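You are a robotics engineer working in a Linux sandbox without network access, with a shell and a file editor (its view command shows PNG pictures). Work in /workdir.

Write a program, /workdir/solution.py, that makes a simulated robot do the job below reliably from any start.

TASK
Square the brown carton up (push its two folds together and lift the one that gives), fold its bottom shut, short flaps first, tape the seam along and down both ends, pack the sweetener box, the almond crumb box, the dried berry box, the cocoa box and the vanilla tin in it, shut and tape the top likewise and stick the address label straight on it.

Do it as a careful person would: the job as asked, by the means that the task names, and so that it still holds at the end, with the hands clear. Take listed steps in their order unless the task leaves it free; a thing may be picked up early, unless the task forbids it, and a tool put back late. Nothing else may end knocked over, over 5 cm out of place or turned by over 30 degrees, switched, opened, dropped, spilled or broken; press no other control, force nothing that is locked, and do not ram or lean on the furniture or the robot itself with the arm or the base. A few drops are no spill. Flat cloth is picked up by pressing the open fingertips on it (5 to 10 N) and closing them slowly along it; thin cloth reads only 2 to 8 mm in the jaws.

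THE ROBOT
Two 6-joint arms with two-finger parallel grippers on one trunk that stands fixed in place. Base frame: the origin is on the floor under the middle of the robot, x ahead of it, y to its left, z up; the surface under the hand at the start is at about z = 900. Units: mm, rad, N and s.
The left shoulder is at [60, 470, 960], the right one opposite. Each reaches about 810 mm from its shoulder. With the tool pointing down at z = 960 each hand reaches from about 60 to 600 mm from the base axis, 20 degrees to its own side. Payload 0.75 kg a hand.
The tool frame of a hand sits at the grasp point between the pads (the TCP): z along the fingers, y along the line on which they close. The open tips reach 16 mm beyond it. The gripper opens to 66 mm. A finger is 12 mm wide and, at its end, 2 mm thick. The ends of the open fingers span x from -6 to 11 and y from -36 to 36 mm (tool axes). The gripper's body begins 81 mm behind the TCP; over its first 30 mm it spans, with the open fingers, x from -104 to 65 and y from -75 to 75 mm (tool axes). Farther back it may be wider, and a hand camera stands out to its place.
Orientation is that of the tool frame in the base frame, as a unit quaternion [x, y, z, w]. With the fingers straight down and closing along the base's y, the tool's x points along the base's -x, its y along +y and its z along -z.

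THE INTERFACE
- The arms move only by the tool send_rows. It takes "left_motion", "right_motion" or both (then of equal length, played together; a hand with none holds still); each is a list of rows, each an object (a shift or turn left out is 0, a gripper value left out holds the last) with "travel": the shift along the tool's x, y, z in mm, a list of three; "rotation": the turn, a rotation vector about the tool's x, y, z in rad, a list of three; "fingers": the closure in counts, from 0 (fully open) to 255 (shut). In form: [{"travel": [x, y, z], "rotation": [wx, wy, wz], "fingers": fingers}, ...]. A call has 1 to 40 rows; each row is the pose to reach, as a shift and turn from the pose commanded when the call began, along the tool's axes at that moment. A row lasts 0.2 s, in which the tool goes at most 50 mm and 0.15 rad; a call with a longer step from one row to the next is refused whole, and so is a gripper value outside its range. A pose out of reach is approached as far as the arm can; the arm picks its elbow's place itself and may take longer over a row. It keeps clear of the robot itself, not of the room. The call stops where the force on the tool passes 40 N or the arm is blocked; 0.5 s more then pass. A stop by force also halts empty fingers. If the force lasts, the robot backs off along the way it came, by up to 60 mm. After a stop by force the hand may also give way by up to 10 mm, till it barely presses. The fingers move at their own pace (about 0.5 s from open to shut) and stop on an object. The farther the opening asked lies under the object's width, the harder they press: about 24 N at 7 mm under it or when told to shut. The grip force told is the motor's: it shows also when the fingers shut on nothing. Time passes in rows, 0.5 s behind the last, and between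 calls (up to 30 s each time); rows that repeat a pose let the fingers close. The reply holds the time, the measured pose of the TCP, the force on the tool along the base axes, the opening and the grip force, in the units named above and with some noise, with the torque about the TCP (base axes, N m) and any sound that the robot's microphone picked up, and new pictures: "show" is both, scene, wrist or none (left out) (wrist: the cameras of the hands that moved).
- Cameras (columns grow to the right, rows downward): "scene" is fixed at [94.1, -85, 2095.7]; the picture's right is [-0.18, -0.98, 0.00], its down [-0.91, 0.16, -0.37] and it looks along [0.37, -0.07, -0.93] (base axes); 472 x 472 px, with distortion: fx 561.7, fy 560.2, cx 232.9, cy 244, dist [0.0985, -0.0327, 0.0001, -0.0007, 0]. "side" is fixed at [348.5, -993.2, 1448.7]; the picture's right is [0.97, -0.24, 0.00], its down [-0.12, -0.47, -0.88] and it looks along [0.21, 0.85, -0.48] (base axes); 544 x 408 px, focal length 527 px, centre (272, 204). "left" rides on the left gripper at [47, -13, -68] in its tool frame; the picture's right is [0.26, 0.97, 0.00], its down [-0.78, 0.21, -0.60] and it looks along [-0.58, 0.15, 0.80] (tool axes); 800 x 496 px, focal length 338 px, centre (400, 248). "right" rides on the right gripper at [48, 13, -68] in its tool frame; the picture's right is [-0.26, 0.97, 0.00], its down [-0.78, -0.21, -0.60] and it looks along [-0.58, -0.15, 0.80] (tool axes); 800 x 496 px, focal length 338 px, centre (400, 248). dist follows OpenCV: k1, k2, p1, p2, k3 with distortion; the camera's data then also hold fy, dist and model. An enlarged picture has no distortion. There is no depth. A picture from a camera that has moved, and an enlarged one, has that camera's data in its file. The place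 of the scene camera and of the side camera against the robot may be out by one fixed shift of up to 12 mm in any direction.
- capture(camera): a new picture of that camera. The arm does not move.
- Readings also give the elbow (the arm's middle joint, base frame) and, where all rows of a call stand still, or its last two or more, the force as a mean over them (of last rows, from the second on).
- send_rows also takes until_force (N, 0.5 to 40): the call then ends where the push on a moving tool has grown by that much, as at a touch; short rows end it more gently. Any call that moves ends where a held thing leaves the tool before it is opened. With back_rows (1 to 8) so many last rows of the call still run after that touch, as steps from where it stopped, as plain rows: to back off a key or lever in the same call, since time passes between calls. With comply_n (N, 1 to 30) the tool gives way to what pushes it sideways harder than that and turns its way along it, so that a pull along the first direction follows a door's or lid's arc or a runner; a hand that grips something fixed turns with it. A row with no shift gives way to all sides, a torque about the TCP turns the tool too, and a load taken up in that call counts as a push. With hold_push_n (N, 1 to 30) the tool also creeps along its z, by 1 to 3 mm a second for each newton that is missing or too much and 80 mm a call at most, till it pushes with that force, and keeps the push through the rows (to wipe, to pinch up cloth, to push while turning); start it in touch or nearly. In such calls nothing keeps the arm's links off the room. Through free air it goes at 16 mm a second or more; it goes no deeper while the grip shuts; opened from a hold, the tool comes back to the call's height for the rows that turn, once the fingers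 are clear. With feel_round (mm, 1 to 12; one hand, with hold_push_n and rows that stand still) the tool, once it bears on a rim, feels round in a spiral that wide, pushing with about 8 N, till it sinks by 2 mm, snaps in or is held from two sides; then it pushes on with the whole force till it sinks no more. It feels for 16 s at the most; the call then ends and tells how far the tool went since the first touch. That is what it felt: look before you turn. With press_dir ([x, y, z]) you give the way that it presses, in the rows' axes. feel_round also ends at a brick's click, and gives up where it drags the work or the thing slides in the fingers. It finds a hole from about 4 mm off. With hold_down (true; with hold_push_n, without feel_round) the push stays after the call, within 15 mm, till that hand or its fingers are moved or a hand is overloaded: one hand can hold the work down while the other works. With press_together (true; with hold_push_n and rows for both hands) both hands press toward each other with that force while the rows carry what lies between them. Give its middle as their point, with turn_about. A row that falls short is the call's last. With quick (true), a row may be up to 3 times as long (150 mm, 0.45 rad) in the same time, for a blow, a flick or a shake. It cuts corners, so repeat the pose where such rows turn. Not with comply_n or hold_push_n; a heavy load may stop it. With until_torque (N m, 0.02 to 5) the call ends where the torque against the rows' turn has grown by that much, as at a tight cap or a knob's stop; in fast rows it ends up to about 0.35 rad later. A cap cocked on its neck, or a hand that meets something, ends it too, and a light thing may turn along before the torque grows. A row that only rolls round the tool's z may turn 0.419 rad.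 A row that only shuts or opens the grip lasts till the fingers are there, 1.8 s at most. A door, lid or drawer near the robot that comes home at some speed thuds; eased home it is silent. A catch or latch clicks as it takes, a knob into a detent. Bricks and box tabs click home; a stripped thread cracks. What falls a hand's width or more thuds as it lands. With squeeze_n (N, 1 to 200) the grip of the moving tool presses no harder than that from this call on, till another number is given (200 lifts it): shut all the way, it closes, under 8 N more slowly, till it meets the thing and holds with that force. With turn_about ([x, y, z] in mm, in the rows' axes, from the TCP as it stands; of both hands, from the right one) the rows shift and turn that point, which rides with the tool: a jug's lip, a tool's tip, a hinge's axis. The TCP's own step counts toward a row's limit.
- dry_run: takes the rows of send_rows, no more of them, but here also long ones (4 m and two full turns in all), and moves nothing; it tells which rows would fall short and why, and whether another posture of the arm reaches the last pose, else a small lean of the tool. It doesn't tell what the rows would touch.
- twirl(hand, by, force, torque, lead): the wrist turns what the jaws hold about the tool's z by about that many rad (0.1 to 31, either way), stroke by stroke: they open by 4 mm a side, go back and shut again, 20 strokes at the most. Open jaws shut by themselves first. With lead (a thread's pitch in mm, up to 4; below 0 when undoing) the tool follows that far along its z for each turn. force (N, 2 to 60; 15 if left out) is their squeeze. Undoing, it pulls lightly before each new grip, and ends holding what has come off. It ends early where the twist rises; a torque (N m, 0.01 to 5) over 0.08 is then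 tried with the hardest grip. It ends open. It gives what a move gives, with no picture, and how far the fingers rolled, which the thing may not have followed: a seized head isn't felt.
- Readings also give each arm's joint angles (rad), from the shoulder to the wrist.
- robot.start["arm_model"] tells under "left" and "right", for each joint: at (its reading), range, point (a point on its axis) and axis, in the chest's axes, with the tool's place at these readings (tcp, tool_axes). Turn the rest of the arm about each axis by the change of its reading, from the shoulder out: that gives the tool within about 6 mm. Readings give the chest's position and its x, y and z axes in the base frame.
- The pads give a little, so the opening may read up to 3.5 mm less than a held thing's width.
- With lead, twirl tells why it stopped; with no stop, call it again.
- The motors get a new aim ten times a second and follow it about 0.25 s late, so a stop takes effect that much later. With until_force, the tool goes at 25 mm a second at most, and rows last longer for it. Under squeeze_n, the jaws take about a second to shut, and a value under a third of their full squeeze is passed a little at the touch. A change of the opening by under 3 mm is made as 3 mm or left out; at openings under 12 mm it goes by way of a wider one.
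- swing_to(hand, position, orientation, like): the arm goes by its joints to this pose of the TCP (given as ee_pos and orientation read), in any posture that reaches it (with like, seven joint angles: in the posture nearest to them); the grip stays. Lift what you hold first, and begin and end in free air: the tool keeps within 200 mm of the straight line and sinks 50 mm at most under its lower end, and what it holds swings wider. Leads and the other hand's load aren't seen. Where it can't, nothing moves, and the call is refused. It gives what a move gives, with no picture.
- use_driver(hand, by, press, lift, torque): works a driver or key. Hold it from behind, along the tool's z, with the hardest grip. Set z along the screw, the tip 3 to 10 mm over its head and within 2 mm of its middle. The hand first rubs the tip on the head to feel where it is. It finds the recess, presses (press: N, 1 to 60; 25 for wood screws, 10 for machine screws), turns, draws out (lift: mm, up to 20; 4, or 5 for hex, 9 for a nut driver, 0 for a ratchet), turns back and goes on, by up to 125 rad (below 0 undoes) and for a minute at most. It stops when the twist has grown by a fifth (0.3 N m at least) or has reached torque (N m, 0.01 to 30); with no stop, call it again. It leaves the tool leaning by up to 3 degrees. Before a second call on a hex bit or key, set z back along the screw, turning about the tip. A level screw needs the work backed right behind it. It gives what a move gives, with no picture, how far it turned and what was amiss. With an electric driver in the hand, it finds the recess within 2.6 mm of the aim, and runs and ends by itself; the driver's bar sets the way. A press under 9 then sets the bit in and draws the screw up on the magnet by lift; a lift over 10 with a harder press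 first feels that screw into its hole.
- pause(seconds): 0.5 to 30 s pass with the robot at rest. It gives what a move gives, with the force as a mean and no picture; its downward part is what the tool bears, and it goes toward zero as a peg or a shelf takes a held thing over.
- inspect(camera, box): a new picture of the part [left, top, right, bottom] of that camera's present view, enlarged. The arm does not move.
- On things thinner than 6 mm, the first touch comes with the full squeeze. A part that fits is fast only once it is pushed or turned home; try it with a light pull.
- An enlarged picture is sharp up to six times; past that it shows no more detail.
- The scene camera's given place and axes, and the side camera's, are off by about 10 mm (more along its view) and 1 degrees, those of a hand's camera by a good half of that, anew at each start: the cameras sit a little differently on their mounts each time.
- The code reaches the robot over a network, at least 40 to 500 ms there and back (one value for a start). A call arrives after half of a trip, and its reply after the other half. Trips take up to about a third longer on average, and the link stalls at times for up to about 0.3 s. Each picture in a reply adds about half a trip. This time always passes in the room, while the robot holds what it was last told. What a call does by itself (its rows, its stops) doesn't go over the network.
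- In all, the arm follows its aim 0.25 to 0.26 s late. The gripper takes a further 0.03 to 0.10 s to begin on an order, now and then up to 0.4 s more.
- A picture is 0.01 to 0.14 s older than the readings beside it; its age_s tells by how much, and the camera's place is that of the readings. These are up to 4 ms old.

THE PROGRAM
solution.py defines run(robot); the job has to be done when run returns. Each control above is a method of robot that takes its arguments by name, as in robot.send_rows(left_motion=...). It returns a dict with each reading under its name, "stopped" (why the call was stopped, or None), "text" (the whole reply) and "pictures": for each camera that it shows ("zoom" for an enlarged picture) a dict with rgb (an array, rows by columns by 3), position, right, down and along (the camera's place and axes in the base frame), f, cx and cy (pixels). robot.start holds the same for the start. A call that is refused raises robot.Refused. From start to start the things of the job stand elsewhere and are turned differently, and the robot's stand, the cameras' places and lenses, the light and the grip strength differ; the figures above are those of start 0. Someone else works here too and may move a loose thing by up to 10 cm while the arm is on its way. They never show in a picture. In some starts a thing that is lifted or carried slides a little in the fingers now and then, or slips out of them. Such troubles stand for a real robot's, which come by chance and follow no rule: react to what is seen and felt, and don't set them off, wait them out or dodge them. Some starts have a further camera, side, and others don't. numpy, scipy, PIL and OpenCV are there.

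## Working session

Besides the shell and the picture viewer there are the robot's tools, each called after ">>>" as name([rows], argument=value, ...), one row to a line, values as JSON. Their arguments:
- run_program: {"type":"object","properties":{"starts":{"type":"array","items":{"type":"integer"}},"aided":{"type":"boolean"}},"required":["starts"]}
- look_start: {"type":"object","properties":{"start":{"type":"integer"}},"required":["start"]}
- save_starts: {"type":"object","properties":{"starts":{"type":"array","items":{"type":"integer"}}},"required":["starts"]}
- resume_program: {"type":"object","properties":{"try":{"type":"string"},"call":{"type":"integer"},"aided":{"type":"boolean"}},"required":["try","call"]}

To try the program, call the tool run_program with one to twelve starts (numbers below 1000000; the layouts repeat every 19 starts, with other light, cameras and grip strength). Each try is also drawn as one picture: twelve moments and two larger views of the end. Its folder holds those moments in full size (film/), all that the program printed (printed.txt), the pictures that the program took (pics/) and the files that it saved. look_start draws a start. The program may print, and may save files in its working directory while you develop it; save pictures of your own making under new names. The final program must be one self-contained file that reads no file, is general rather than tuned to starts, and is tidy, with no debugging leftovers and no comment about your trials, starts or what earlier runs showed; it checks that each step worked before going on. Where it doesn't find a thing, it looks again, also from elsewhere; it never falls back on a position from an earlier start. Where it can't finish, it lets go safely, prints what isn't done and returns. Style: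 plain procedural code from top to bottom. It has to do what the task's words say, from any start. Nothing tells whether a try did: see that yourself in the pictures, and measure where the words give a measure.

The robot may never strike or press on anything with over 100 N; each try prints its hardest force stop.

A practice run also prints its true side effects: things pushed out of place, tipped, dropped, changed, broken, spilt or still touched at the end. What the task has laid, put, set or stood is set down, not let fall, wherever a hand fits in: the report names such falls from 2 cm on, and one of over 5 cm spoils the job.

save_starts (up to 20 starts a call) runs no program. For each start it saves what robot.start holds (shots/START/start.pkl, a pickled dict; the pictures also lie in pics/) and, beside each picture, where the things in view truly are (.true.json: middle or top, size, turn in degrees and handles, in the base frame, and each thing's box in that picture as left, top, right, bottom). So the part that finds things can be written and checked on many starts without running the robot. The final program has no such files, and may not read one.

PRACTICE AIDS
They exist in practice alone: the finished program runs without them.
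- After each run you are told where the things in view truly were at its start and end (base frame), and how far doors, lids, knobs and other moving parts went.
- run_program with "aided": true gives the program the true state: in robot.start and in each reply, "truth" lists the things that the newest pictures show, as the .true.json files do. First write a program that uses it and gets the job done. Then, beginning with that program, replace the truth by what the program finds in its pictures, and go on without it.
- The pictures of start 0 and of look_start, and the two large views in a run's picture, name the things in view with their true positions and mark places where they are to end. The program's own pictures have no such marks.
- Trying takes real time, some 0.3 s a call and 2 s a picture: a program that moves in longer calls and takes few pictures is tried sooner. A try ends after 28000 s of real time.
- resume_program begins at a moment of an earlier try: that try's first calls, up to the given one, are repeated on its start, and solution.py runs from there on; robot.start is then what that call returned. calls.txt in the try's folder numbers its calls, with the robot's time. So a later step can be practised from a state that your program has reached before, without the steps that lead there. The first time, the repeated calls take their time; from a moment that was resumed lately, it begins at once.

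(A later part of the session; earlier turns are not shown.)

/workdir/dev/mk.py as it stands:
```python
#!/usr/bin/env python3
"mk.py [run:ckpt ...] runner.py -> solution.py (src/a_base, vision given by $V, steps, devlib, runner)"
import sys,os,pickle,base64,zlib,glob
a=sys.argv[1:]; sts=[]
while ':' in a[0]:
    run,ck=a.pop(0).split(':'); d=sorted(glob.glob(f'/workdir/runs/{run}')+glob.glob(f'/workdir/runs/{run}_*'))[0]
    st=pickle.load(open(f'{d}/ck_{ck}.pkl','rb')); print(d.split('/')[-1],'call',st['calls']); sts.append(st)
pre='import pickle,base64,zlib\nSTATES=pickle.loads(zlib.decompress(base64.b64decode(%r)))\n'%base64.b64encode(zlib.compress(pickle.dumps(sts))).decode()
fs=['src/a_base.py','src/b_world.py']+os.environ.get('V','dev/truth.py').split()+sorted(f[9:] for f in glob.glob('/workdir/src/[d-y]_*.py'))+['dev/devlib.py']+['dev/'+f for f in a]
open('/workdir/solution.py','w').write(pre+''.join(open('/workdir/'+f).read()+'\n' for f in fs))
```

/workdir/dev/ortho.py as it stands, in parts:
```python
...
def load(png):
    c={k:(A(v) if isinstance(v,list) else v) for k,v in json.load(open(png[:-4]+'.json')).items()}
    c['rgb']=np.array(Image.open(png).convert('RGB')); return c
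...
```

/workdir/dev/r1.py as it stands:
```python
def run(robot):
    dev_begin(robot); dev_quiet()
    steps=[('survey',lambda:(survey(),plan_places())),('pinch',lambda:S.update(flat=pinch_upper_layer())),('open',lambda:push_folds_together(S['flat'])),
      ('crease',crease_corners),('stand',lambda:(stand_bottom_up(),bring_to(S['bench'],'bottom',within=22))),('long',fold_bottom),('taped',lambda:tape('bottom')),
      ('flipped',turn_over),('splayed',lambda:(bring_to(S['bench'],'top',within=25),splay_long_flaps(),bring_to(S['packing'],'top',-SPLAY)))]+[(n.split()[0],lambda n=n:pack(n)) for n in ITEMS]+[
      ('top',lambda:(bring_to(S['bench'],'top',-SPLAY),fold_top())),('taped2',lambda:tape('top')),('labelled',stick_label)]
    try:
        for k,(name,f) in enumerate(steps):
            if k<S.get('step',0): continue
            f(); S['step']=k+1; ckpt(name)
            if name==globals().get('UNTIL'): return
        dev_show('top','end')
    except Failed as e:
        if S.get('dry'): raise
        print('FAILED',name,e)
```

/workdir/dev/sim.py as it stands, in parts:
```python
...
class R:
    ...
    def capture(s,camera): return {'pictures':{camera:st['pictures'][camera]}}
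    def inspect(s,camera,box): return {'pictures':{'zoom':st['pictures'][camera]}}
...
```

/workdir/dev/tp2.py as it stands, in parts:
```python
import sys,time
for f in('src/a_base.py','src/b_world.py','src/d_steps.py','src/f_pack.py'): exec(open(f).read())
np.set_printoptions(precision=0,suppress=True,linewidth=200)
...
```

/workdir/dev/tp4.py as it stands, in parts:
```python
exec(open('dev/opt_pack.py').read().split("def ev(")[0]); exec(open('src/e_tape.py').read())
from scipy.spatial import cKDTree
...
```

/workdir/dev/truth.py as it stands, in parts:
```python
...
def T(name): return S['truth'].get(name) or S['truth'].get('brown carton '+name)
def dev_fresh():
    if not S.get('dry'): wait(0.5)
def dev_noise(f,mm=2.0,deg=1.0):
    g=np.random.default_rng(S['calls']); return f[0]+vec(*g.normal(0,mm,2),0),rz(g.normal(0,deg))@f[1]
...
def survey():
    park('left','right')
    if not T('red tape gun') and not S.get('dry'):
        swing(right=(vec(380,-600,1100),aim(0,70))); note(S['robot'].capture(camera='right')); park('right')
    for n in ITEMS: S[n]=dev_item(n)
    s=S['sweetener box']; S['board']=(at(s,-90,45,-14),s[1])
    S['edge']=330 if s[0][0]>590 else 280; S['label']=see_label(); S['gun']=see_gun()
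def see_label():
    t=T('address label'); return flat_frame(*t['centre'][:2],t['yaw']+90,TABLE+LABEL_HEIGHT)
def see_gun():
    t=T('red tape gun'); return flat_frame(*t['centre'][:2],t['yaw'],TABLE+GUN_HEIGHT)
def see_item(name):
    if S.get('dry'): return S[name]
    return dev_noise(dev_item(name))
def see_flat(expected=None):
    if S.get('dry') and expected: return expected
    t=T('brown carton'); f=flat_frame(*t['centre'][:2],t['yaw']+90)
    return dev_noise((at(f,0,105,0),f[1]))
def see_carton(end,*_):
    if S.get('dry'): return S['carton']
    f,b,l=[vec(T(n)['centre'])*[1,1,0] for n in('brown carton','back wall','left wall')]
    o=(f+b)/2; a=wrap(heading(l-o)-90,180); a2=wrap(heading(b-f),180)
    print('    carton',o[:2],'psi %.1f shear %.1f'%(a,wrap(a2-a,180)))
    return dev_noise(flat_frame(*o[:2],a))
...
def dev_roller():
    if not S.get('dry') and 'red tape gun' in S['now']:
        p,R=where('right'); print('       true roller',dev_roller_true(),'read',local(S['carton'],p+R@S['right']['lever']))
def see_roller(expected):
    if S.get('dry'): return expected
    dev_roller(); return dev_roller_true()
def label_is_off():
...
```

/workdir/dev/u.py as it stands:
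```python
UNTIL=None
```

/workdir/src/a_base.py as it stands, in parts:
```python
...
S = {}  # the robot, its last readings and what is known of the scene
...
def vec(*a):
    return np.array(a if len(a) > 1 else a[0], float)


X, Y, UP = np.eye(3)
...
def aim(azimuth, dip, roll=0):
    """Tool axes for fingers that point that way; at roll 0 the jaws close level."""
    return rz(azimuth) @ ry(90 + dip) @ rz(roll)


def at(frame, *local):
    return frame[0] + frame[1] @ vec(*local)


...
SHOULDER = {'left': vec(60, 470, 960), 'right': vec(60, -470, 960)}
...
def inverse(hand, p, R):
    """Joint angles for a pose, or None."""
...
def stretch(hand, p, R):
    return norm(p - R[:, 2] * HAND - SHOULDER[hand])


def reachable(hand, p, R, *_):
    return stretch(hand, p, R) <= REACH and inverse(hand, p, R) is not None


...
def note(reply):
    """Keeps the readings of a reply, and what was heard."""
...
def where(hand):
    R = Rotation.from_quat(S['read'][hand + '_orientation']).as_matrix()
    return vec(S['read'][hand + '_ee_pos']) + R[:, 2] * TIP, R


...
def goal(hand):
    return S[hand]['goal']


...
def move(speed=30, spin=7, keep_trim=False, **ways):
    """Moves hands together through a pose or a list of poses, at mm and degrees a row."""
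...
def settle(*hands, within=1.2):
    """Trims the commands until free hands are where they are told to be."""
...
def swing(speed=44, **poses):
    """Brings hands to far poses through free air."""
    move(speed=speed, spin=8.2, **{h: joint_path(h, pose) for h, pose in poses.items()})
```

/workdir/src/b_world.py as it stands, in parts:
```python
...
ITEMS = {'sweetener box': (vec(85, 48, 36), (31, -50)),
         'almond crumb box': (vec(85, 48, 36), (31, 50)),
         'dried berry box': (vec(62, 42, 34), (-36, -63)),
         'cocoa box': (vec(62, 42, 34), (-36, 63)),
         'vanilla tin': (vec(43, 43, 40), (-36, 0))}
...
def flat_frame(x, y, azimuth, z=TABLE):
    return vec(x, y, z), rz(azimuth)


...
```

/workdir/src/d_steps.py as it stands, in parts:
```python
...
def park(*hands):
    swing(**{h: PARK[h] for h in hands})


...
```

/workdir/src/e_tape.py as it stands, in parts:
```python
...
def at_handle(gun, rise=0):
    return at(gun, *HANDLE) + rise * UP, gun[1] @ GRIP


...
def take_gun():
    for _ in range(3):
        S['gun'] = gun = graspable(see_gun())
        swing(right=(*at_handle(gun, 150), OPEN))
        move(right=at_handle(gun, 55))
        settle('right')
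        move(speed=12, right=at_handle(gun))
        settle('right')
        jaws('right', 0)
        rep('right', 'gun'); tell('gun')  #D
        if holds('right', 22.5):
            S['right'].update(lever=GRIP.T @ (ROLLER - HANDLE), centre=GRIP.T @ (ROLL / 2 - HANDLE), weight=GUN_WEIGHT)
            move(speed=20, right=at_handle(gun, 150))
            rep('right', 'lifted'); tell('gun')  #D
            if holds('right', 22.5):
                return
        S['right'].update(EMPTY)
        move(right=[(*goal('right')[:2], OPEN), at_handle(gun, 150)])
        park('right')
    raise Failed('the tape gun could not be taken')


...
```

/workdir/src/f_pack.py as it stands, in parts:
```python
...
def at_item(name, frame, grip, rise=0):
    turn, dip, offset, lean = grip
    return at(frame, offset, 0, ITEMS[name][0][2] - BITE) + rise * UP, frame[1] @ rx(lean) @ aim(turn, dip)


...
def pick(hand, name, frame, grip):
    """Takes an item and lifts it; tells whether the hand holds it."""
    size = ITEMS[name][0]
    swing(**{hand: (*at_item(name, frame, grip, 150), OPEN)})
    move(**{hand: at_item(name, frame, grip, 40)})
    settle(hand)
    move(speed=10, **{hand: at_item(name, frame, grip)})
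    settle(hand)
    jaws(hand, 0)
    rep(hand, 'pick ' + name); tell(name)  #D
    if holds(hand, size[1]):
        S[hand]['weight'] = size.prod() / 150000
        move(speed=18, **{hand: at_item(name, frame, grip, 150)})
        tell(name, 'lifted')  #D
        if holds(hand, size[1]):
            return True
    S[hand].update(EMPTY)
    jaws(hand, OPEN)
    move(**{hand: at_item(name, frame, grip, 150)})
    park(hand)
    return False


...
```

View /workdir/pics/m.png

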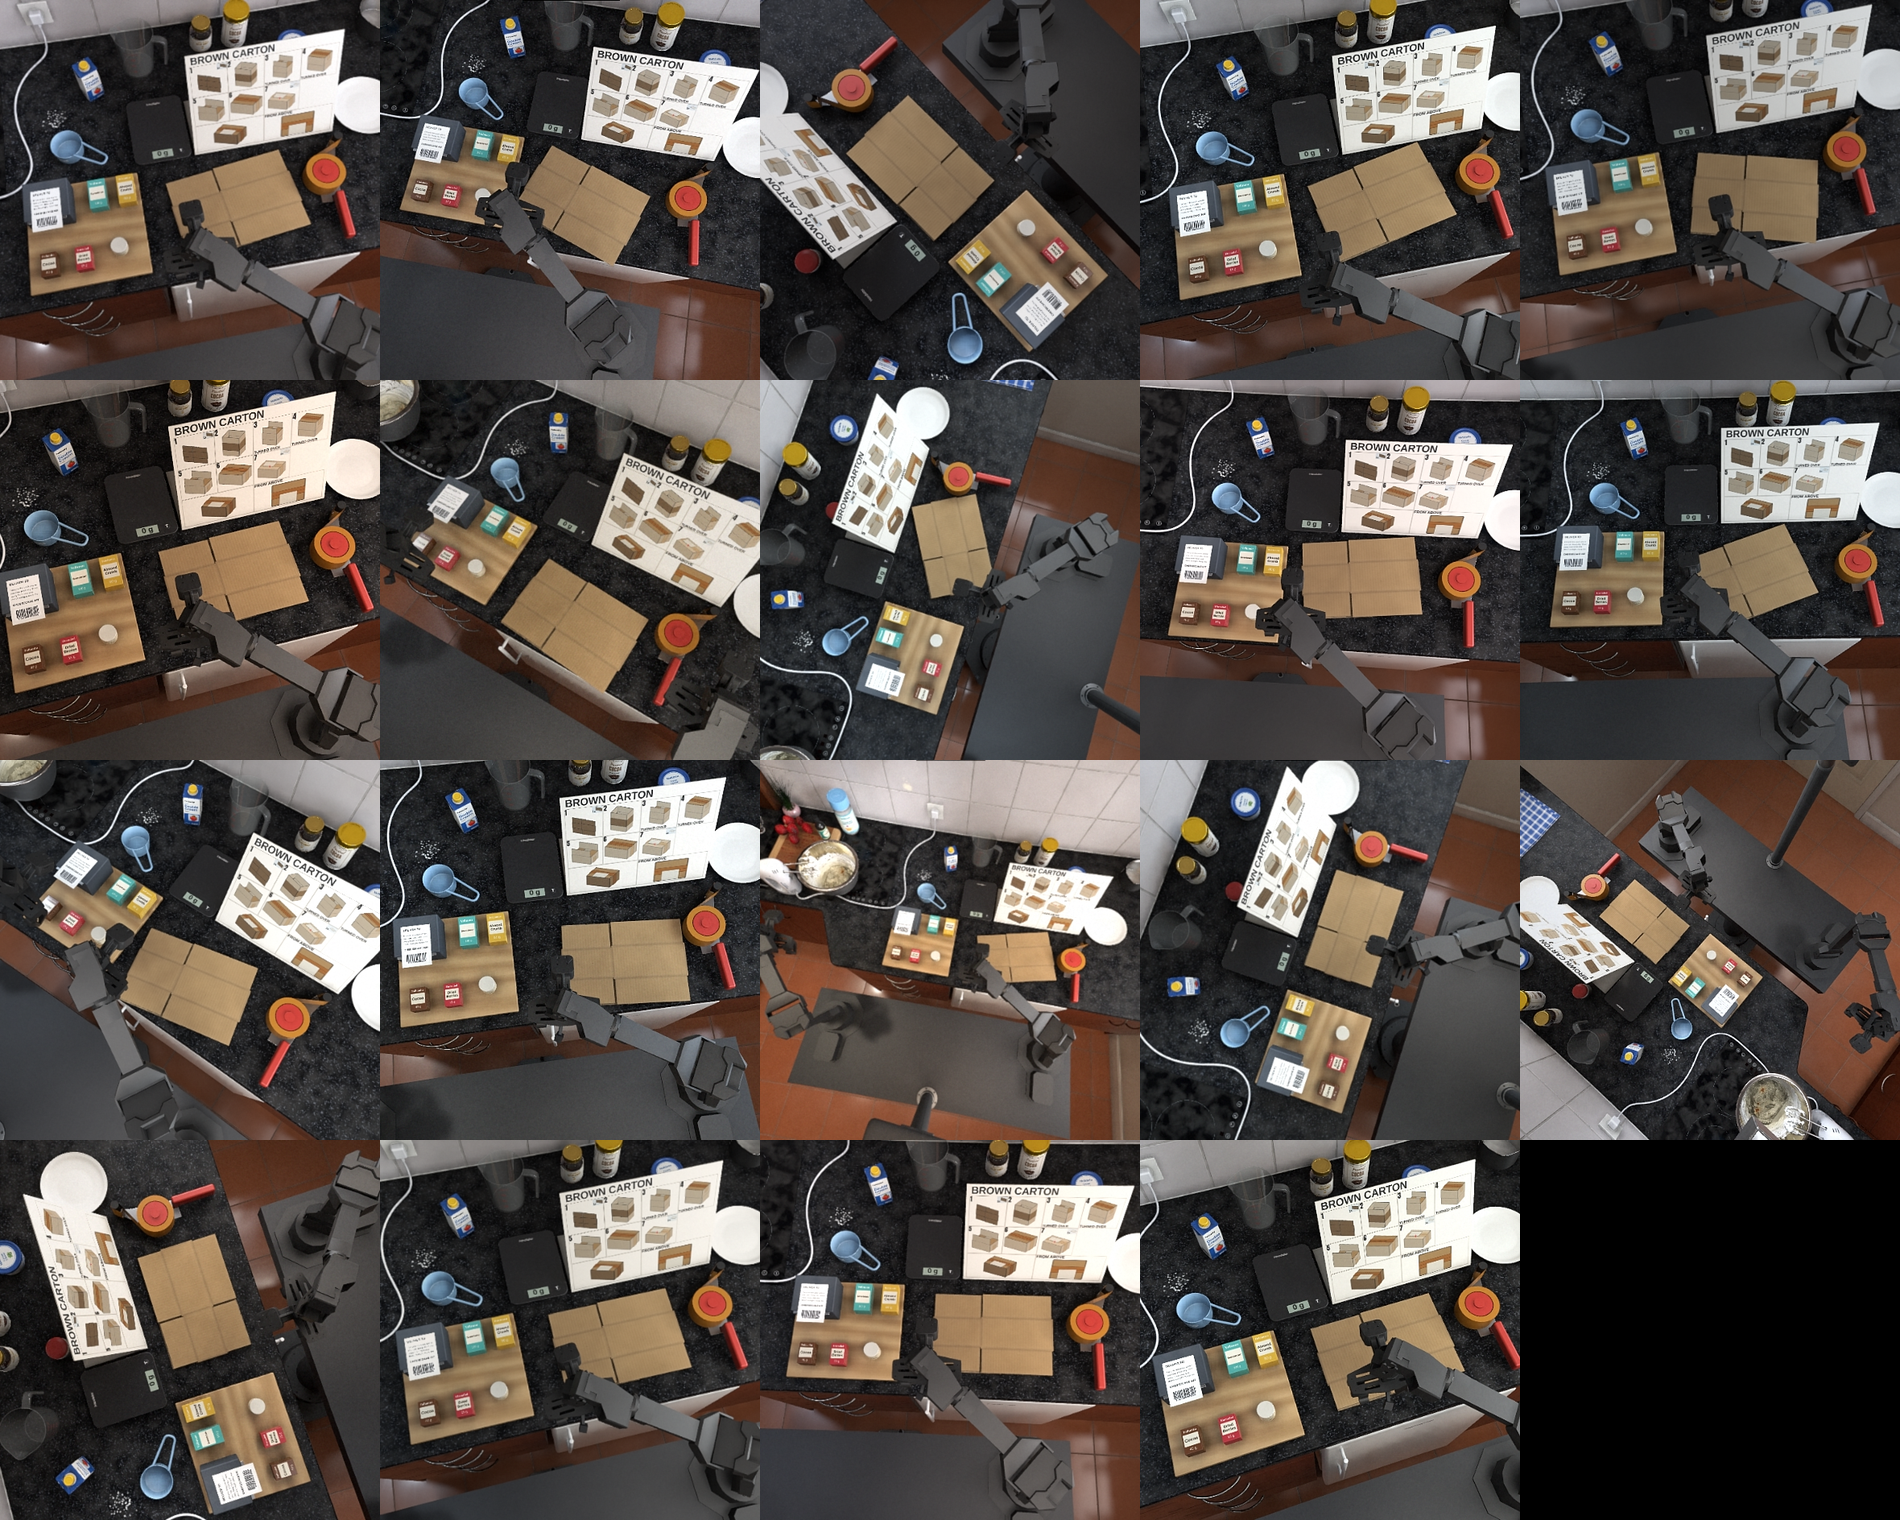

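```bash
cd /workdir; cat runs/062_start0/pics/164_zoom.json; echo; cat runs/062_start0/pics/000_scene.json; echo; python3 -c "
from PIL import Image; print(Image.open('runs/062_start0/pics/164_zoom.png').size)
import pickle
st=pickle.load(open('shots/0/start.pkl','rb')); print({k:(v if k!='rgb' else v.shape) for k,v in st['pictures']['scene'].items()})
import json; t=json.load(open('shots/0/pics/000_scene.true.json')); print([ (x['name'],x.get('centre'),x.get('size'),x.get('yaw')) for x in (t if isinstance(t,list) else t['things'])])"; grep -n inspect runs/062_start0/calls.txt
```

```text
{"position": [94.1, -85.0, 2095.7], "right": [-0.1757, -0.9844, 0.0], "down": [-0.9133, 0.163, -0.3731], "along": [0.3673, -0.0655, -0.9278], "f": 1064.7, "cx": 341.1, "cy": 44.5, "age_s": 0.118}
{"position": [94.1, -85.0, 2095.7], "right": [-0.1757, -0.9844, 0.0], "down": [-0.9133, 0.163, -0.3731], "along": [0.3673, -0.0655, -0.9278], "f": 561.7, "cx": 232.9, "cy": 244.0, "fy": 560.2, "dist": [0.0985, -0.0327, 0.0001, -0.0007, 0], "model": "radial", "age_s": 0.098}
(472, 472)
{'position': array([  94.1,  -85. , 2095.7]), 'right': array([-0.1757, -0.9844,  0.    ]), 'down': array([-0.9133,  0.163 , -0.3731]), 'along': array([ 0.3673, -0.0655, -0.9278]), 'f': 561.7, 'cx': 232.9, 'cy': 244.0, 'fy': 560.2, 'dist': array([ 0.0985, -0.0327,  0.0001, -0.0007,  0.    ]), 'model': 'radial', 'age_s': 0.098, 'rgb': (472, 472, 3)}
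[('brown carton', [514.0, -238.0, 902.0], [210.0, 96.0, 4.0], -83.0), ('sweetener box', [610.0, 70.0, 932.0], [48.0, 85.0, 36.0], -90.0), ('brown carton inside', None, [198.0, 133.0], -83.0), ('almond crumb box', [610.0, -10.0, 932.0], [48.0, 85.0, 36.0], -90.0), ('dried berry box', [435.0, 125.0, 931.0], [42.0, 62.0, 34.0], -90.0), ('cocoa box', [435.0, 215.0, 931.0], [42.0, 62.0, 34.0], -90.0), ('vanilla tin', [450.0, 30.0, 934.0], [43.0, 43.0, 40.0], -90.0), ('address label', [571.0, 200.0, 989.0], [76.0, 114.0, 0.0], -90.0), ('brown carton left bottom flap', [430.0, -216.0, 908.0], None, None), ('brown carton front bottom flap', [430.0, -248.0, 902.0], None, None), ('brown carton left wall', [511.0, -206.0, 908.0], None, None), ('brown carton back bottom flap', [447.0, -392.0, 911.0], None, None), ('brown carton left top flap', [591.0, -197.0, 908.0], None, None), ('brown carton right bottom flap', [455.0, -424.0, 904.0], None, None), ('brown carton front top flap', [599.0, -228.0, 902.0], None, None), ('brown carton back wall', [531.0, -382.0, 911.0], None, None)]
132:132 320.9 s inspect
```

```bash
cd /workdir; python3 - <<'EOF'
s=open('dev/truth.py').read()
s=s.replace("""def dev_fresh():""",'''def dev_keep(tag,P=None,rad=200,cam='scene',**more):
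    "saves a picture with the truth and the readings, for offline work on the vision"
    if S.get('dry'): return
    if P is None: p=note(S['robot'].capture(camera=cam))['pictures'][cam]
    else:
        c=S['dcams'][cam]; d=P-vec(c['position']); z=d@vec(c['along']); h,w=c['shape']
        u=vec(c['cx']+c['f']*(d@vec(c['right']))/z,c['cy']+c['f']*(d@vec(c['down']))/z); s=min(h/2,rad*c['f']/z)
        u=np.clip(u,[s,s],[w-s,h-s])
        p=note(S['robot'].inspect(camera=cam,box=[int(max(0,u[0]-s)),int(max(0,u[1]-s)),int(min(w,u[0]+s)),int(min(h,u[1]+s))]))['pictures']['zoom']
    p=dict(p); p['rgb']=cv2.imencode('.png',p['rgb'])[1]
    pickle.dump(dict(pic=p,now=S['now'],truth=S['truth'],hands={h:where(h) for h in SHOULDER},goals={h:goal(h) for h in SHOULDER},
        state={k:v for k,v in S.items() if k in ITEMS or k in('carton','board','label','gun','bench','packing')},**more),open(f"v_{S['calls']:03d}_{tag}.pkl",'wb'))
def dev_calibration():
    t=T('brown carton'); f=flat_frame(*t['centre'][:2],t['yaw']+90); cam=vec(S['dcams']['scene']['position']) if 'dcams' in S else vec(300,0,2100)
    spots=[at(f,20,5,8),at(f,20,-150,8),at(S['board'],10,-50,14)]
    dev_keep('all'); dev_keep('board',at(S['board'],0,0,40),230); dev_keep('gun',S['gun'][0],200); dev_keep('label',S['label'][0],130)
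    for k,g in enumerate(spots): dev_keep('bg%d'%k,g,110,spot=k)
    for h,R,todo in(('right',aim(0,15,-90),((1,230),(1,75),(0,75),(0,230),(2,170))),('left',aim(-90,20,90),((2,170),(0,230),(0,150)))):
        for k,z in todo:
            g=spots[k]; p=g+(cam-g)*z/(cam-g)[2]
            if not reachable(h,p,R): print('   no calibration pose',h,k,z); continue
            swing(**{h:(p,R,0)}); dev_keep('tip',g,110,spot=k,hand=h)
        park(h)
def dev_fresh():''')
s=s.replace("S['label']=see_label(); S['gun']=see_gun()","S['label']=see_label(0); S['gun']=see_gun(0); dev_calibration()")
s=s.replace("""def see_label():
""","""def see_label(keep=1):
    if keep: dev_keep('label',S['label'][0],130)
""").replace("""def see_gun():
""","""def see_gun(keep=1):
    if keep: dev_keep('gun',S['gun'][0],200)
""")
s=s.replace("""    if S.get('dry'): return S[name]
""","""    if S.get('dry'): return S[name]
    dev_keep('item',S[name][0],140,name=name)
""")
s=s.replace("""    return dev_noise((at(f,0,105,0),f[1]))""","""    dev_keep('flat',at(f,0,-72,0),270)
    return dev_noise((at(f,0,105,0),f[1]))""")
s=s.replace("""def see_carton(end,*_):
    if S.get('dry'): return S['carton']
""","""def see_carton(end,*angles):
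    if S.get('dry'): return S['carton']
    dev_keep('carton',at(S['carton'],0,0,100),210,end=end,angles=angles)
""")
s=s.replace("""    dev_roller(); return""","""    dev_keep('roller',at(S['carton'],*expected)+60*UP,190,expected=expected); dev_keep('rollerwrist',cam='right'); dev_roller(); return""")
s+='''def dev_wrist(hand,tag):
    dev_keep('wrist',cam=hand,hand=hand,name=tag)
'''
open('dev/truth.py','w').write(s)
s=open('src/e_tape.py').read()
s=s.replace("""        settle('right')
        move(speed=12, right=at_handle(gun))""","""        settle('right')
        dev_wrist('right', 'gun')  #D
        move(speed=12, right=at_handle(gun))""")
open('src/e_tape.py','w').write(s)
s=open('src/f_pack.py').read()
s=s.replace("""    settle(hand)
    move(speed=10, **{hand: at_item(name, frame, grip)})""","""    settle(hand)
    dev_wrist(hand, name)  #D
    move(speed=10, **{hand: at_item(name, frame, grip)})""")
open('src/f_pack.py','w').write(s)
EOF
echo "UNTIL='splayed'" > dev/u.py; python3 dev/mk.py r1.py u.py && python3 dev/dry.py -v 0 | head; python3 dev/dry.py 1 6 7 10 15
```

```text
   no calibration pose left 2 170
   no calibration pose left 0 230
   no calibration pose left 0 150
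shove drag [ 497.7 -136.5  900. ] [477.6 -74.8 900. ] 5.638893291435014
   roll [   0.  -120.5  123. ] 30 lag [-0.  0. -0.] w 0.0
   roll [   0.  -120.5  123. ] 30 lag [-0.  0. -0.] w 0.0
   roll [   0.  -120.5  137. ] 28 lag [-0.  0.  0.] w 0.0
   roll [   0.  -120.5  151. ] 24 lag [-0.  0.  0.] w 0.0
   roll [   0.  -120.5  161. ] 20 lag [-0. -0.  0.] w 0.0
   roll [  0.  -94.5 183. ] 20 lag [ 0. -0.  0.] w 0.0
1 179 calls 549s ok take_gun/rtable=4 splay_long_fla/llean=17
6 180 calls 565s ok take_gun/rtable=4 turn_over/rgun=-6
7 185 calls 567s ok take_gun/rtable=4 splay_long_fla/llean=17
10 171 calls 533s ok take_gun/rtable=4
15 176 calls 549s ok take_gun/rtable=4 splay_long_fla/llean=17
```

```bash
cd /workdir; cat > /tmp/t.py <<'EOF'
exec(open('src/a_base.py').read())
np.set_printoptions(precision=2,suppress=True)
for p in [(470,20,1070),(500,-140,1130),(500,-140,1050),(400,200,1070),(420,0,1130),(480,-200,1130)]:
  for a in [(-90,20,90),(-90,20,-90),(-80,20,90),(-75,20,90),(-30,20,90),(-20,20,90),(0,20,90)]:
    q=inverse('left',vec(p),aim(*a)); print(p,a,round(stretch('left',vec(p),aim(*a))),q)
EOF
python3 /tmp/t.py
```

```text
(470, 20, 1070) (-90, 20, 90) 513 None
(470, 20, 1070) (-90, 20, -90) 513 [ 0.54  0.45  1.32  1.28  1.   -0.02]
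(470, 20, 1070) (-80, 20, 90) 487 None
(470, 20, 1070) (-75, 20, 90) 475 None
(470, 20, 1070) (-30, 20, 90) 458 [ 0.98  0.26  1.62 -1.4   0.43 -0.02]
(470, 20, 1070) (-20, 20, 90) 476 [ 1.05  0.32  1.53 -1.36  0.67  0.01]
(470, 20, 1070) (0, 20, 90) 528 [ 1.14  0.51  1.22 -1.26  1.11  0.01]
(500, -140, 1130) (-90, 20, 90) 647 None
(500, -140, 1130) (-90, 20, -90) 647 None
(500, -140, 1130) (-80, 20, 90) 626 None
(500, -140, 1130) (-75, 20, 90) 617 None
(500, -140, 1130) (-30, 20, 90) 623 None
(500, -140, 1130) (-20, 20, 90) 643 None
(500, -140, 1130) (0, 20, 90) 698 None
(500, -140, 1050) (-90, 20, 90) 621 None
(500, -140, 1050) (-90, 20, -90) 621 None
(500, -140, 1050) (-80, 20, 90) 599 [ 0.79  0.95  0.5   0.89  0.76 -2.53]
(500, -140, 1050) (-75, 20, 90) 590 [ 0.82  0.87  0.65  0.86  0.63 -2.5 ]
(500, -140, 1050) (-30, 20, 90) 596 [ 1.09  0.92  0.56 -0.88  0.71 -0.61]
(500, -140, 1050) (-20, 20, 90) 617 None
(500, -140, 1050) (0, 20, 90) 675 None
(400, 200, 1070) (-90, 20, 90) 392 [0.19 0.03 1.93 1.31 1.27 2.83]
(400, 200, 1070) (-90, 20, -90) 392 [ 0.19  0.03  1.93  1.31  1.27 -0.32]
(400, 200, 1070) (-80, 20, 90) 363 [ 0.23 -0.07  2.06  1.38  1.08  2.85]
(400, 200, 1070) (-75, 20, 90) 349 [ 0.25 -0.12  2.11  1.42  0.98  2.87]
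(400, 200, 1070) (-30, 20, 90) 299 [ 0.8  -0.33  2.31 -1.75  0.26  0.28]
(400, 200, 1070) (-20, 20, 90) 310 [ 0.93 -0.28  2.26 -1.58  0.54  0.23]
(400, 200, 1070) (0, 20, 90) 354 [ 1.1  -0.11  2.09 -1.4   1.02  0.28]
(420, 0, 1130) (-90, 20, 90) 510 [ 0.64  0.31  1.34  1.2   0.95 -2.98]
(420, 0, 1130) (-90, 20, -90) 510 [0.64 0.31 1.34 1.2  0.95 0.16]
(420, 0, 1130) (-80, 20, 90) 488 [ 0.69  0.22  1.47  1.17  0.72 -2.92]
(420, 0, 1130) (-75, 20, 90) 479 [ 0.73  0.19  1.52  1.14  0.6  -2.86]
(420, 0, 1130) (-30, 20, 90) 479 [ 1.11  0.19  1.52 -1.14  0.6  -0.28]
(420, 0, 1130) (-20, 20, 90) 499 [ 1.17  0.26  1.41 -1.19  0.84 -0.19]
(420, 0, 1130) (0, 20, 90) 552 [ 1.25  0.5   1.05 -1.2   1.28 -0.14]
(480, -200, 1130) (-90, 20, 90) 674 None
(480, -200, 1130) (-90, 20, -90) 674 None
(480, -200, 1130) (-80, 20, 90) 655 None
(480, -200, 1130) (-75, 20, 90) 647 None
(480, -200, 1130) (-30, 20, 90) 665 None
(480, -200, 1130) (-20, 20, 90) 688 None
(480, -200, 1130) (0, 20, 90) 745 None
```

```bash
cd /workdir; sed -i "s/('left',aim(-90,20,90),((2,170),(0,230),(0,150)))/('left',aim(-75,20,-90),((2,260),(2,170),(0,140)))/" dev/truth.py; python3 dev/mk.py r1.py u.py && for s in 0 1 6 7 10 15; do python3 dev/dry.py -v $s | grep -E "calib|calls"; done
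```

```text
   no calibration pose left 0 140
0 182 calls 566s ok lift_off/lboard=9 squeeze_short_/rlean=12 take_gun/rtable=4 lay_tape/rlean=10 splay_long_fla/llean=13
   no calibration pose left 0 140
1 169 calls 528s ok lift_off/arms=7 take_gun/rtable=4 splay_long_fla/llean=17
   no calibration pose right 2 170
6 177 calls 544s ok take_gun/rtable=4 turn_over/rgun=-6
   no calibration pose left 0 140
7 187 calls 577s ok take_gun/rtable=4 splay_long_fla/llean=17
10 171 calls 529s ok take_gun/rtable=4
   no calibration pose left 0 140
15 175 calls 542s ok take_gun/rtable=4 splay_long_fla/llean=17
```

>>> run_program(starts=[0,1,6,10], aided=true)

```text
start 0: the program ran to its end; ended at 415 s after 195 calls; force stops 0; side effects: parcel left bottom is still touched; parcel gun is still touched; parcel back bottom is still touched; parcel front bottom is still touched; picture: runs/063_start0/film.png
truly, at the start (base frame, mm): brown carton middle [514.0, -238.0, 902.0], turned -83.0 degrees; sweetener box middle [610.0, 70.0, 932.0], turned -90.0 degrees; brown carton inside top [473.0, -243.0, 976.0], turned -83.0 degrees; almond crumb box middle [610.0, -10.0, 932.0], turned -90.0 degrees; dried berry box middle [435.0, 125.0, 931.0], turned -90.0 degrees; cocoa box middle [435.0, 215.0, 931.0], turned -90.0 degrees; vanilla tin middle [450.0, 30.0, 934.0], turned -90.0 degrees; address label middle [571.0, 200.0, 989.0], turned -90.0 degrees; brown carton left bottom flap middle [430.0, -216.0, 908.0], turned to 0.0 degrees (shut 90.0, open 0.0); brown carton front bottom flap middle [430.0, -248.0, 902.0], turned to 0.0 degrees (shut 90.0, open 0.0); brown carton left wall middle [511.0, -206.0, 908.0], turned to 2.0 degrees (shut 90.0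, open 0.0); brown carton back bottom flap middle [447.0, -392.0, 911.0], turned to 0.0 degrees (shut 90.0, open 0.0); brown carton left top flap middle [591.0, -197.0, 908.0], turned to 0.0 degrees (shut 90.0, open 0.0); brown carton right bottom flap middle [455.0, -424.0, 904.0], turned to -0.0 degrees (shut 90.0, open 0.0); brown carton front top flap middle [599.0, -228.0, 902.0], turned to 0.0 degrees (shut 90.0, open 0.0); brown carton back wall middle [531.0, -382.0, 911.0], turned to 178.0 degrees (shut 90.0, open 0.0)
truly, at the end (base frame, mm): brown carton middle [383.0, -193.0, 1021.0], turned -66.0 degrees; sweetener box middle [610.0, 71.0, 932.0], turned -90.0 degrees; brown carton inside top [451.0, -163.0, 1063.0], turned -66.0 degrees; almond crumb box middle [611.0, -9.0, 932.0], turned -90.0 degrees; dried berry box middle [435.0, 126.0, 931.0], turned -90.0 degrees; cocoa box middle [435.0, 216.0, 931.0], turned -90.0 degrees; vanilla tin middle [451.0, 31.0, 934.0], turned -90.0 degrees; address label middle [571.0, 201.0, 989.0], turned -90.0 degrees; brown carton left bottom flap middle [422.0, -99.0, 1049.0], turned to 116.5 degrees (shut 90.0, open 0.0); brown carton left wall middle [410.0, -68.0, 1021.0], turned to 87.3 degrees (shut 90.0, open 0.0); red tape gun middle [484.0, -268.0, 1168.0], turned -86.0 degrees; brown carton front bottom flap middle [382.0, -194.0, 1106.0], turned to -3.3 degrees (shut 90.0, open 0.0); brown carton back bottom flap middle [488.0, -154.0, 1073.0], turned to 85.1 degrees (shut 90.0, open 0.0); brown carton left top flap middle [410.0, -70.0, 940.0], turned to 2.4 degrees (shut 90.0, open 0.0); brown carton back wall middle [522.0, -139.0, 1021.0], turned to 92.7 degrees (shut 90.0, open 0.0); brown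 carton right bottom flap middle [482.0, -229.0, 1063.0], turned to 93.9 degrees (shut 90.0, open 0.0)
truly, parts that move: brown carton left bottom flap turns from 90 (shut) to 0 (open) degrees: 0 at the start, -0.8 to 153 on the way, 116.5 at the end; brown carton front bottom flap turns from 90 (shut) to 0 (open) degrees: 0 at the start, -3.3 to 1.5 on the way, -3.3 at the end; brown carton left wall turns from 90 (shut) to 0 (open) degrees: 2 at the start, 2 to 135 on the way, 87.3 at the end; brown carton back bottom flap turns from 90 (shut) to 0 (open) degrees: 0 at the start, -33.4 to 90.8 on the way, 85.1 at the end; brown carton left top flap turns from 90 (shut) to 0 (open) degrees: 0 at the start, -0.5 to 2.5 on the way, 2.4 at the end; brown carton right bottom flap turns from 90 (shut) to 0 (open) degrees: -0 at the start, -0 to 154.3 on the way, 93.9 at the end; brown carton front top flap turns from 90 (shut) to 0 (open) degrees: 0 at the start, 0 to 5.2 on the way, 3.5 at the end; brown carton back wall turns from 90 (shut) to 0 (open) degrees: 178 at the start, 45 to 178 on the way, 92.7 at the end
  STOP 121 stopped in row 8 (right hand): the held thing left the tool; the commanded pose is now the measured one
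  STOP 137 stopped in row 8 (right hand): the held thing left the tool; the commanded pose is now the measured one
FAILED taped the tape gun slipped

start 1: the program ran to its end; ended at 212 s after 99 calls; force stops 0; side effects: none; picture: runs/063_start1/film.png
truly, at the start (base frame, mm): brown carton middle [464.0, -244.0, 902.0], turned -109.0 degrees; sweetener box middle [560.0, 20.0, 932.0], turned -90.0 degrees; brown carton inside top [424.0, -230.0, 976.0], turned -109.0 degrees; almond crumb box middle [560.0, -60.0, 932.0], turned -90.0 degrees; dried berry box middle [385.0, 75.0, 931.0], turned -90.0 degrees; cocoa box middle [385.0, 165.0, 931.0], turned -90.0 degrees; vanilla tin middle [400.0, -20.0, 934.0], turned -90.0 degrees; address label middle [521.0, 150.0, 989.0], turned -90.0 degrees; brown carton left bottom flap middle [398.0, -187.0, 908.0], turned to 0.0 degrees (shut 90.0, open 0.0); brown carton front bottom flap middle [383.0, -216.0, 902.0], turned to 0.0 degrees (shut 90.0, open 0.0); brown carton left wall middle [474.0, -213.0, 908.0], turned to 2.0 degrees (shut 90.0, open 0.0); brown carton back bottom flap middle [336.0, -353.0, 911.0], turned to 0.0 degrees (shut 90.0, open 0.0); brown carton right bottom flap middle [329.0, -385.0, 904.0], turned to -0.0 degrees (shut 90.0, open 0.0); brown carton back wall middle [416.0, -381.0, 911.0], turned to 178.0 degrees (shut 90.0, open 0.0); beater middle [656.0, 659.0, 1045.0], turned 1.0 degrees; back left ring key middle [644.0, 459.0, 903.0], slid to -0.0 (shut 0.0, open 2.0)
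truly, at the end (base frame, mm): brown carton middle [366.0, -290.0, 1020.0], turned 1.0 degrees; sweetener box middle [560.0, 20.0, 932.0], turned -90.0 degrees; brown carton inside top [366.0, -216.0, 1063.0], turned 1.0 degrees; almond crumb box middle [560.0, -60.0, 932.0], turned -90.0 degrees; dried berry box middle [385.0, 75.0, 931.0], turned -90.0 degrees; cocoa box middle [385.0, 165.0, 931.0], turned -90.0 degrees; vanilla tin middle [403.0, -16.0, 934.0], turned -87.0 degrees; address label middle [521.0, 150.0, 989.0], turned -90.0 degrees; brown carton front bottom flap middle [366.0, -296.0, 1105.0], turned to -7.0 degrees (shut 90.0, open 0.0); brown carton left bottom flap middle [283.0, -221.0, 1102.0], turned to 1.1 degrees (shut 90.0, open 0.0); brown carton left wall middle [282.0, -220.0, 1021.0], turned to 70.9 degrees (shut 90.0, open 0.0); red tape gun middle [464.0, -630.0, 929.0], turned 4.0 degrees; brown carton front top flap middle [366.0, -297.0, 936.0], turned to -12.1 degrees (shut 90.0, open 0.0); brown carton left top flap middle [282.0, -219.0, 940.0], turned to -0.2 degrees (shut 90.0, open 0.0)
truly, parts that move: brown carton left bottom flap turns from 90 (shut) to 0 (open) degrees: 0 at the start, -5.5 to 7.6 on the way, 1.1 at the end; brown carton front bottom flap turns from 90 (shut) to 0 (open) degrees: 0 at the start, -18.8 to 4.5 on the way, -7 at the end; brown carton left wall turns from 90 (shut) to 0 (open) degrees: 2 at the start, 2 to 106.4 on the way, 70.9 at the end; brown carton back bottom flap turns from 90 (shut) to 0 (open) degrees: 0 at the start, -32 to 27.7 on the way, 4.4 at the end; brown carton right bottom flap turns from 90 (shut) to 0 (open) degrees: -0 at the start, -3.9 to 1.4 on the way, 1.2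 at the end; brown carton back wall turns from 90 (shut) to 0 (open) degrees: 178 at the start, 73.6 to 178 on the way, 109.1 at the end; back left ring key slides from 0 (shut) to 2 (open) mm: -0 at the start, -0 to -0 on the way, -0 at the end; brown carton back top flap turns from 90 (shut) to 0 (open) degrees: 0 at the start, -0.4 to 8.8 on the way, 0.9 at the end
FAILED long the left hand cannot reach [ 566. -239. 1176.]

start 6: the program ran to its end; ended at 368 s after 161 calls; force stops 0; side effects: parcel front bottom is still touched; parcel back bottom is still touched; picture: runs/063_start6/film.png
truly, at the start (base frame, mm): brown carton middle [412.0, -75.0, 902.0], turned -95.0 degrees; sweetener box middle [560.0, 220.0, 932.0], turned -90.0 degrees; brown carton inside top [370.0, -71.0, 976.0], turned -95.0 degrees; almond crumb box middle [560.0, 140.0, 932.0], turned -90.0 degrees; dried berry box middle [385.0, 275.0, 931.0], turned -90.0 degrees; cocoa box middle [385.0, 365.0, 931.0], turned -90.0 degrees; vanilla tin middle [400.0, 180.0, 934.0], turned -90.0 degrees; address label middle [521.0, 350.0, 989.0], turned -90.0 degrees; pastry board middle [470.0, 265.0, 907.0], turned -90.0 degrees; red tape gun middle [467.0, -423.0, 929.0], turned 0.0 degrees; brown carton left bottom flap middle [334.0, -35.0, 908.0], turned to 0.0 degrees (shut 90.0, open 0.0); label feeder middle [547.0, 350.0, 951.0], turned -90.0 degrees; brown carton right bottom flap middle [316.0, -245.0, 904.0], turned to -0.0 degrees (shut 90.0, open 0.0); brown carton right wall middle [397.0, -252.0, 904.0], turned to 2.0 degrees (shut 90.0, open 0.0); brown carton back bottom flap middle [315.0, -212.0, 911.0], turned to 0.0 degrees (shut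 90.0, open 0.0); brown carton left wall middle [415.0, -43.0, 908.0], turned to 2.0 degrees (shut 90.0, open 0.0)
truly, at the end (base frame, mm): brown carton middle [358.0, -242.0, 1021.0], turned -44.0 degrees; sweetener box middle [560.0, 220.0, 932.0], turned -90.0 degrees; brown carton inside top [410.0, -189.0, 1064.0], turned -44.0 degrees; almond crumb box middle [560.0, 140.0, 932.0], turned -90.0 degrees; dried berry box middle [385.0, 276.0, 931.0], turned -90.0 degrees; cocoa box middle [385.0, 366.0, 931.0], turned -90.0 degrees; vanilla tin middle [400.0, 181.0, 934.0], turned -90.0 degrees; address label middle [521.0, 350.0, 989.0], turned -90.0 degrees; brown carton front bottom flap middle [359.0, -241.0, 1107.0], turned to 2.5 degrees (shut 90.0, open 0.0); brown carton left bottom flap middle [338.0, -120.0, 1103.0], turned to 4.7 degrees (shut 90.0, open 0.0); brown carton back bottom flap middle [467.0, -143.0, 1107.0], turned to 2.2 degrees (shut 90.0, open 0.0); brown carton left wall middle [336.0, -118.0, 1021.0], turned to 86.5 degrees (shut 90.0, open 0.0); brown carton back wall middle [468.0, -142.0, 1021.0], turned to 93.5 degrees (shut 90.0, open 0.0); brown carton left top flap middle [336.0, -117.0, 940.0], turned to -1.1 degrees (shut 90.0, open 0.0); brown carton front top flap middle [358.0, -242.0, 936.0], turned to 0.3 degrees (shut 90.0, open 0.0); brown carton right bottom flap middle [470.0, -246.0, 1042.0], turned to 130.1 degrees (shut 90.0, open 0.0)
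truly, parts that move: brown carton left bottom flap turns from 90 (shut) to 0 (open) degrees: 0 at the start, -1.3 to 20.8 on the way, 4.7 at the end; brown carton right bottom flap turns from 90 (shut) to 0 (open) degrees: -0 at the start, -4.8 to 131.7 on the way, 130.1 at the end; brown carton right wall turns from 90 (shut) to 0 (open) degrees: 2 at the start, 2 to 87 on the way, 86.5 at the end; brown carton back bottom flap turns from 90 (shut) to 0 (open) degrees: 0 at the start, -32.7 to 16.2 on the way, 2.2 at the end; brown carton left wall turns from 90 (shut) to 0 (open) degrees: 2 at the start, 2 to 86.6 on the way, 86.5 at the end; brown carton back wall turns from 90 (shut) to 0 (open) degrees: 178 at the start, 93 to 178 on the way, 93.5 at the end; brown carton back top flap turns from 90 (shut) to 0 (open) degrees: 0 at the start, -14.6 to 1.4 on the way, 1.3 at the end; brown carton right top flap turns from 90 (shut) to 0 (open) degrees: -0 at the start, -1.4 to 0.4 on the way, -0.7 at the end
  STOP 158 stopped in row 15 (left hand): the arm was blocked (hand on something outside); the commanded pose is now the measured one
  STOP 159 stopped in row 7 (left hand): the arm was blocked; the commanded pose is now the measured one
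  STOP 160 stopped in row 7 (left hand): the arm was blocked; the commanded pose is now the measured one
  STOP 161 stopped in row 7 (left hand): the arm was blocked; the commanded pose is now the measured one
FAILED long the arm was stopped

start 10: the program ran to its end; ended at 397 s after 195 calls; force stops 0; side effects: parcel back is still touched; parcel left bottom is still touched; parcel gun is still touched; parcel back bottom is still touched; picture: runs/063_start10/film.png
truly, at the start (base frame, mm): brown carton middle [417.0, -149.0, 902.0], turned -79.0 degrees; sweetener box middle [560.0, 120.0, 932.0], turned -90.0 degrees; brown carton inside top [376.0, -157.0, 976.0], turned -79.0 degrees; almond crumb box middle [560.0, 40.0, 932.0], turned -90.0 degrees; dried berry box middle [385.0, 175.0, 931.0], turned -90.0 degrees; cocoa box middle [385.0, 265.0, 931.0], turned -90.0 degrees; vanilla tin middle [400.0, 80.0, 934.0], turned -90.0 degrees; address label middle [521.0, 250.0, 989.0], turned -90.0 degrees; brown carton left bottom flap middle [331.0, -132.0, 908.0], turned to 0.0 degrees (shut 90.0, open 0.0); brown carton front bottom flap middle [334.0, -165.0, 902.0], turned to 0.0 degrees (shut 90.0, open 0.0); brown carton left wall middle [411.0, -117.0, 908.0], turned to 2.0 degrees (shut 90.0, open 0.0); pastry board middle [470.0, 165.0, 907.0], turned -90.0 degrees; label feeder middle [547.0, 250.0, 951.0], turned -90.0 degrees; brown carton left top flap middle [491.0, -101.0, 908.0], turned to 0.0 degrees (shut 90.0, open 0.0); brown carton back bottom flap middle [362.0, -307.0, 911.0], turned to 0.0 degrees (shut 90.0, open 0.0); brown carton front top flap middle [501.0, -132.0, 902.0], turned to 0.0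 degrees (shut 90.0, open 0.0)
truly, at the end (base frame, mm): brown carton middle [161.0, -251.0, 995.0], turned -72.0 degrees; sweetener box middle [560.0, 120.0, 932.0], turned -90.0 degrees; brown carton inside top [220.0, -228.0, 1051.0], turned -72.0 degrees; almond crumb box middle [560.0, 40.0, 932.0], turned -90.0 degrees; dried berry box middle [385.0, 175.0, 931.0], turned -90.0 degrees; cocoa box middle [385.0, 265.0, 931.0], turned -90.0 degrees; vanilla tin middle [400.0, 80.0, 934.0], turned -90.0 degrees; address label middle [521.0, 250.0, 989.0], turned -90.0 degrees; brown carton back wall middle [300.0, -211.0, 1026.0], turned to 92.7 degrees (shut 90.0, open 0.0); red tape gun middle [342.0, -254.0, 1172.0], turned -54.0 degrees; brown carton left bottom flap middle [201.0, -160.0, 1030.0], turned to 121.7 degrees (shut 90.0, open 0.0); brown carton back bottom flap middle [284.0, -211.0, 1109.0], turned to -3.8 degrees (shut 90.0, open 0.0); brown carton left wall middle [198.0, -130.0, 1004.0], turned to 87.3 degrees (shut 90.0, open 0.0); brown carton back top flap middle [319.0, -210.0, 943.0], turned to -1.3 degrees (shut 90.0, open 0.0); brown carton left top flap middle [215.0, -130.0, 925.0], turned to 1.3 degrees (shut 90.0, open 0.0); brown carton front bottom flap middle [167.0, -244.0, 1074.0], turned to 40.8 degrees (shut 90.0, open 0.0)
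truly, parts that move: brown carton left bottom flap turns from 90 (shut) to 0 (open) degrees: 0 at the start, 0 to 149.4 on the way, 121.7 at the end; brown carton front bottom flap turns from 90 (shut) to 0 (open) degrees: 0 at the start, -2.8 to 87 on the way, 40.8 at the end; brown carton left wall turns from 90 (shut) to 0 (open) degrees: 2 at the start, 2 to 135 on the way, 87.3 at the end; brown carton left top flap turns from 90 (shut) to 0 (open) degrees: 0 at the start, 0 to 1.3 on the way, 1.3 at the end; brown carton back bottom flap turns from 90 (shut) to 0 (open) degrees: 0 at the start, -32.7 to 13.7 on the way, -3.8 at the end; brown carton front top flap turns from 90 (shut) to 0 (open) degrees: 0 at the start, 0 to 2.7 on the way, 2 at the end; brown carton right bottom flap turns from 90 (shut) to 0 (open) degrees: -0 at the start, -1.2 to 149.3 on the way, 88.9 at the end; brown carton right wall turns from 90 (shut) to 0 (open) degrees: 2 at the start, 2 to 87.5 on the way, 87.3 at the end
  STOP 119 stopped in row 8 (right hand): the held thing left the tool; the commanded pose is now the measured one
  STOP 135 stopped in row 8 (right hand): the held thing left the tool; the commanded pose is now the measured one
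FAILED taped the tape did not stick
```

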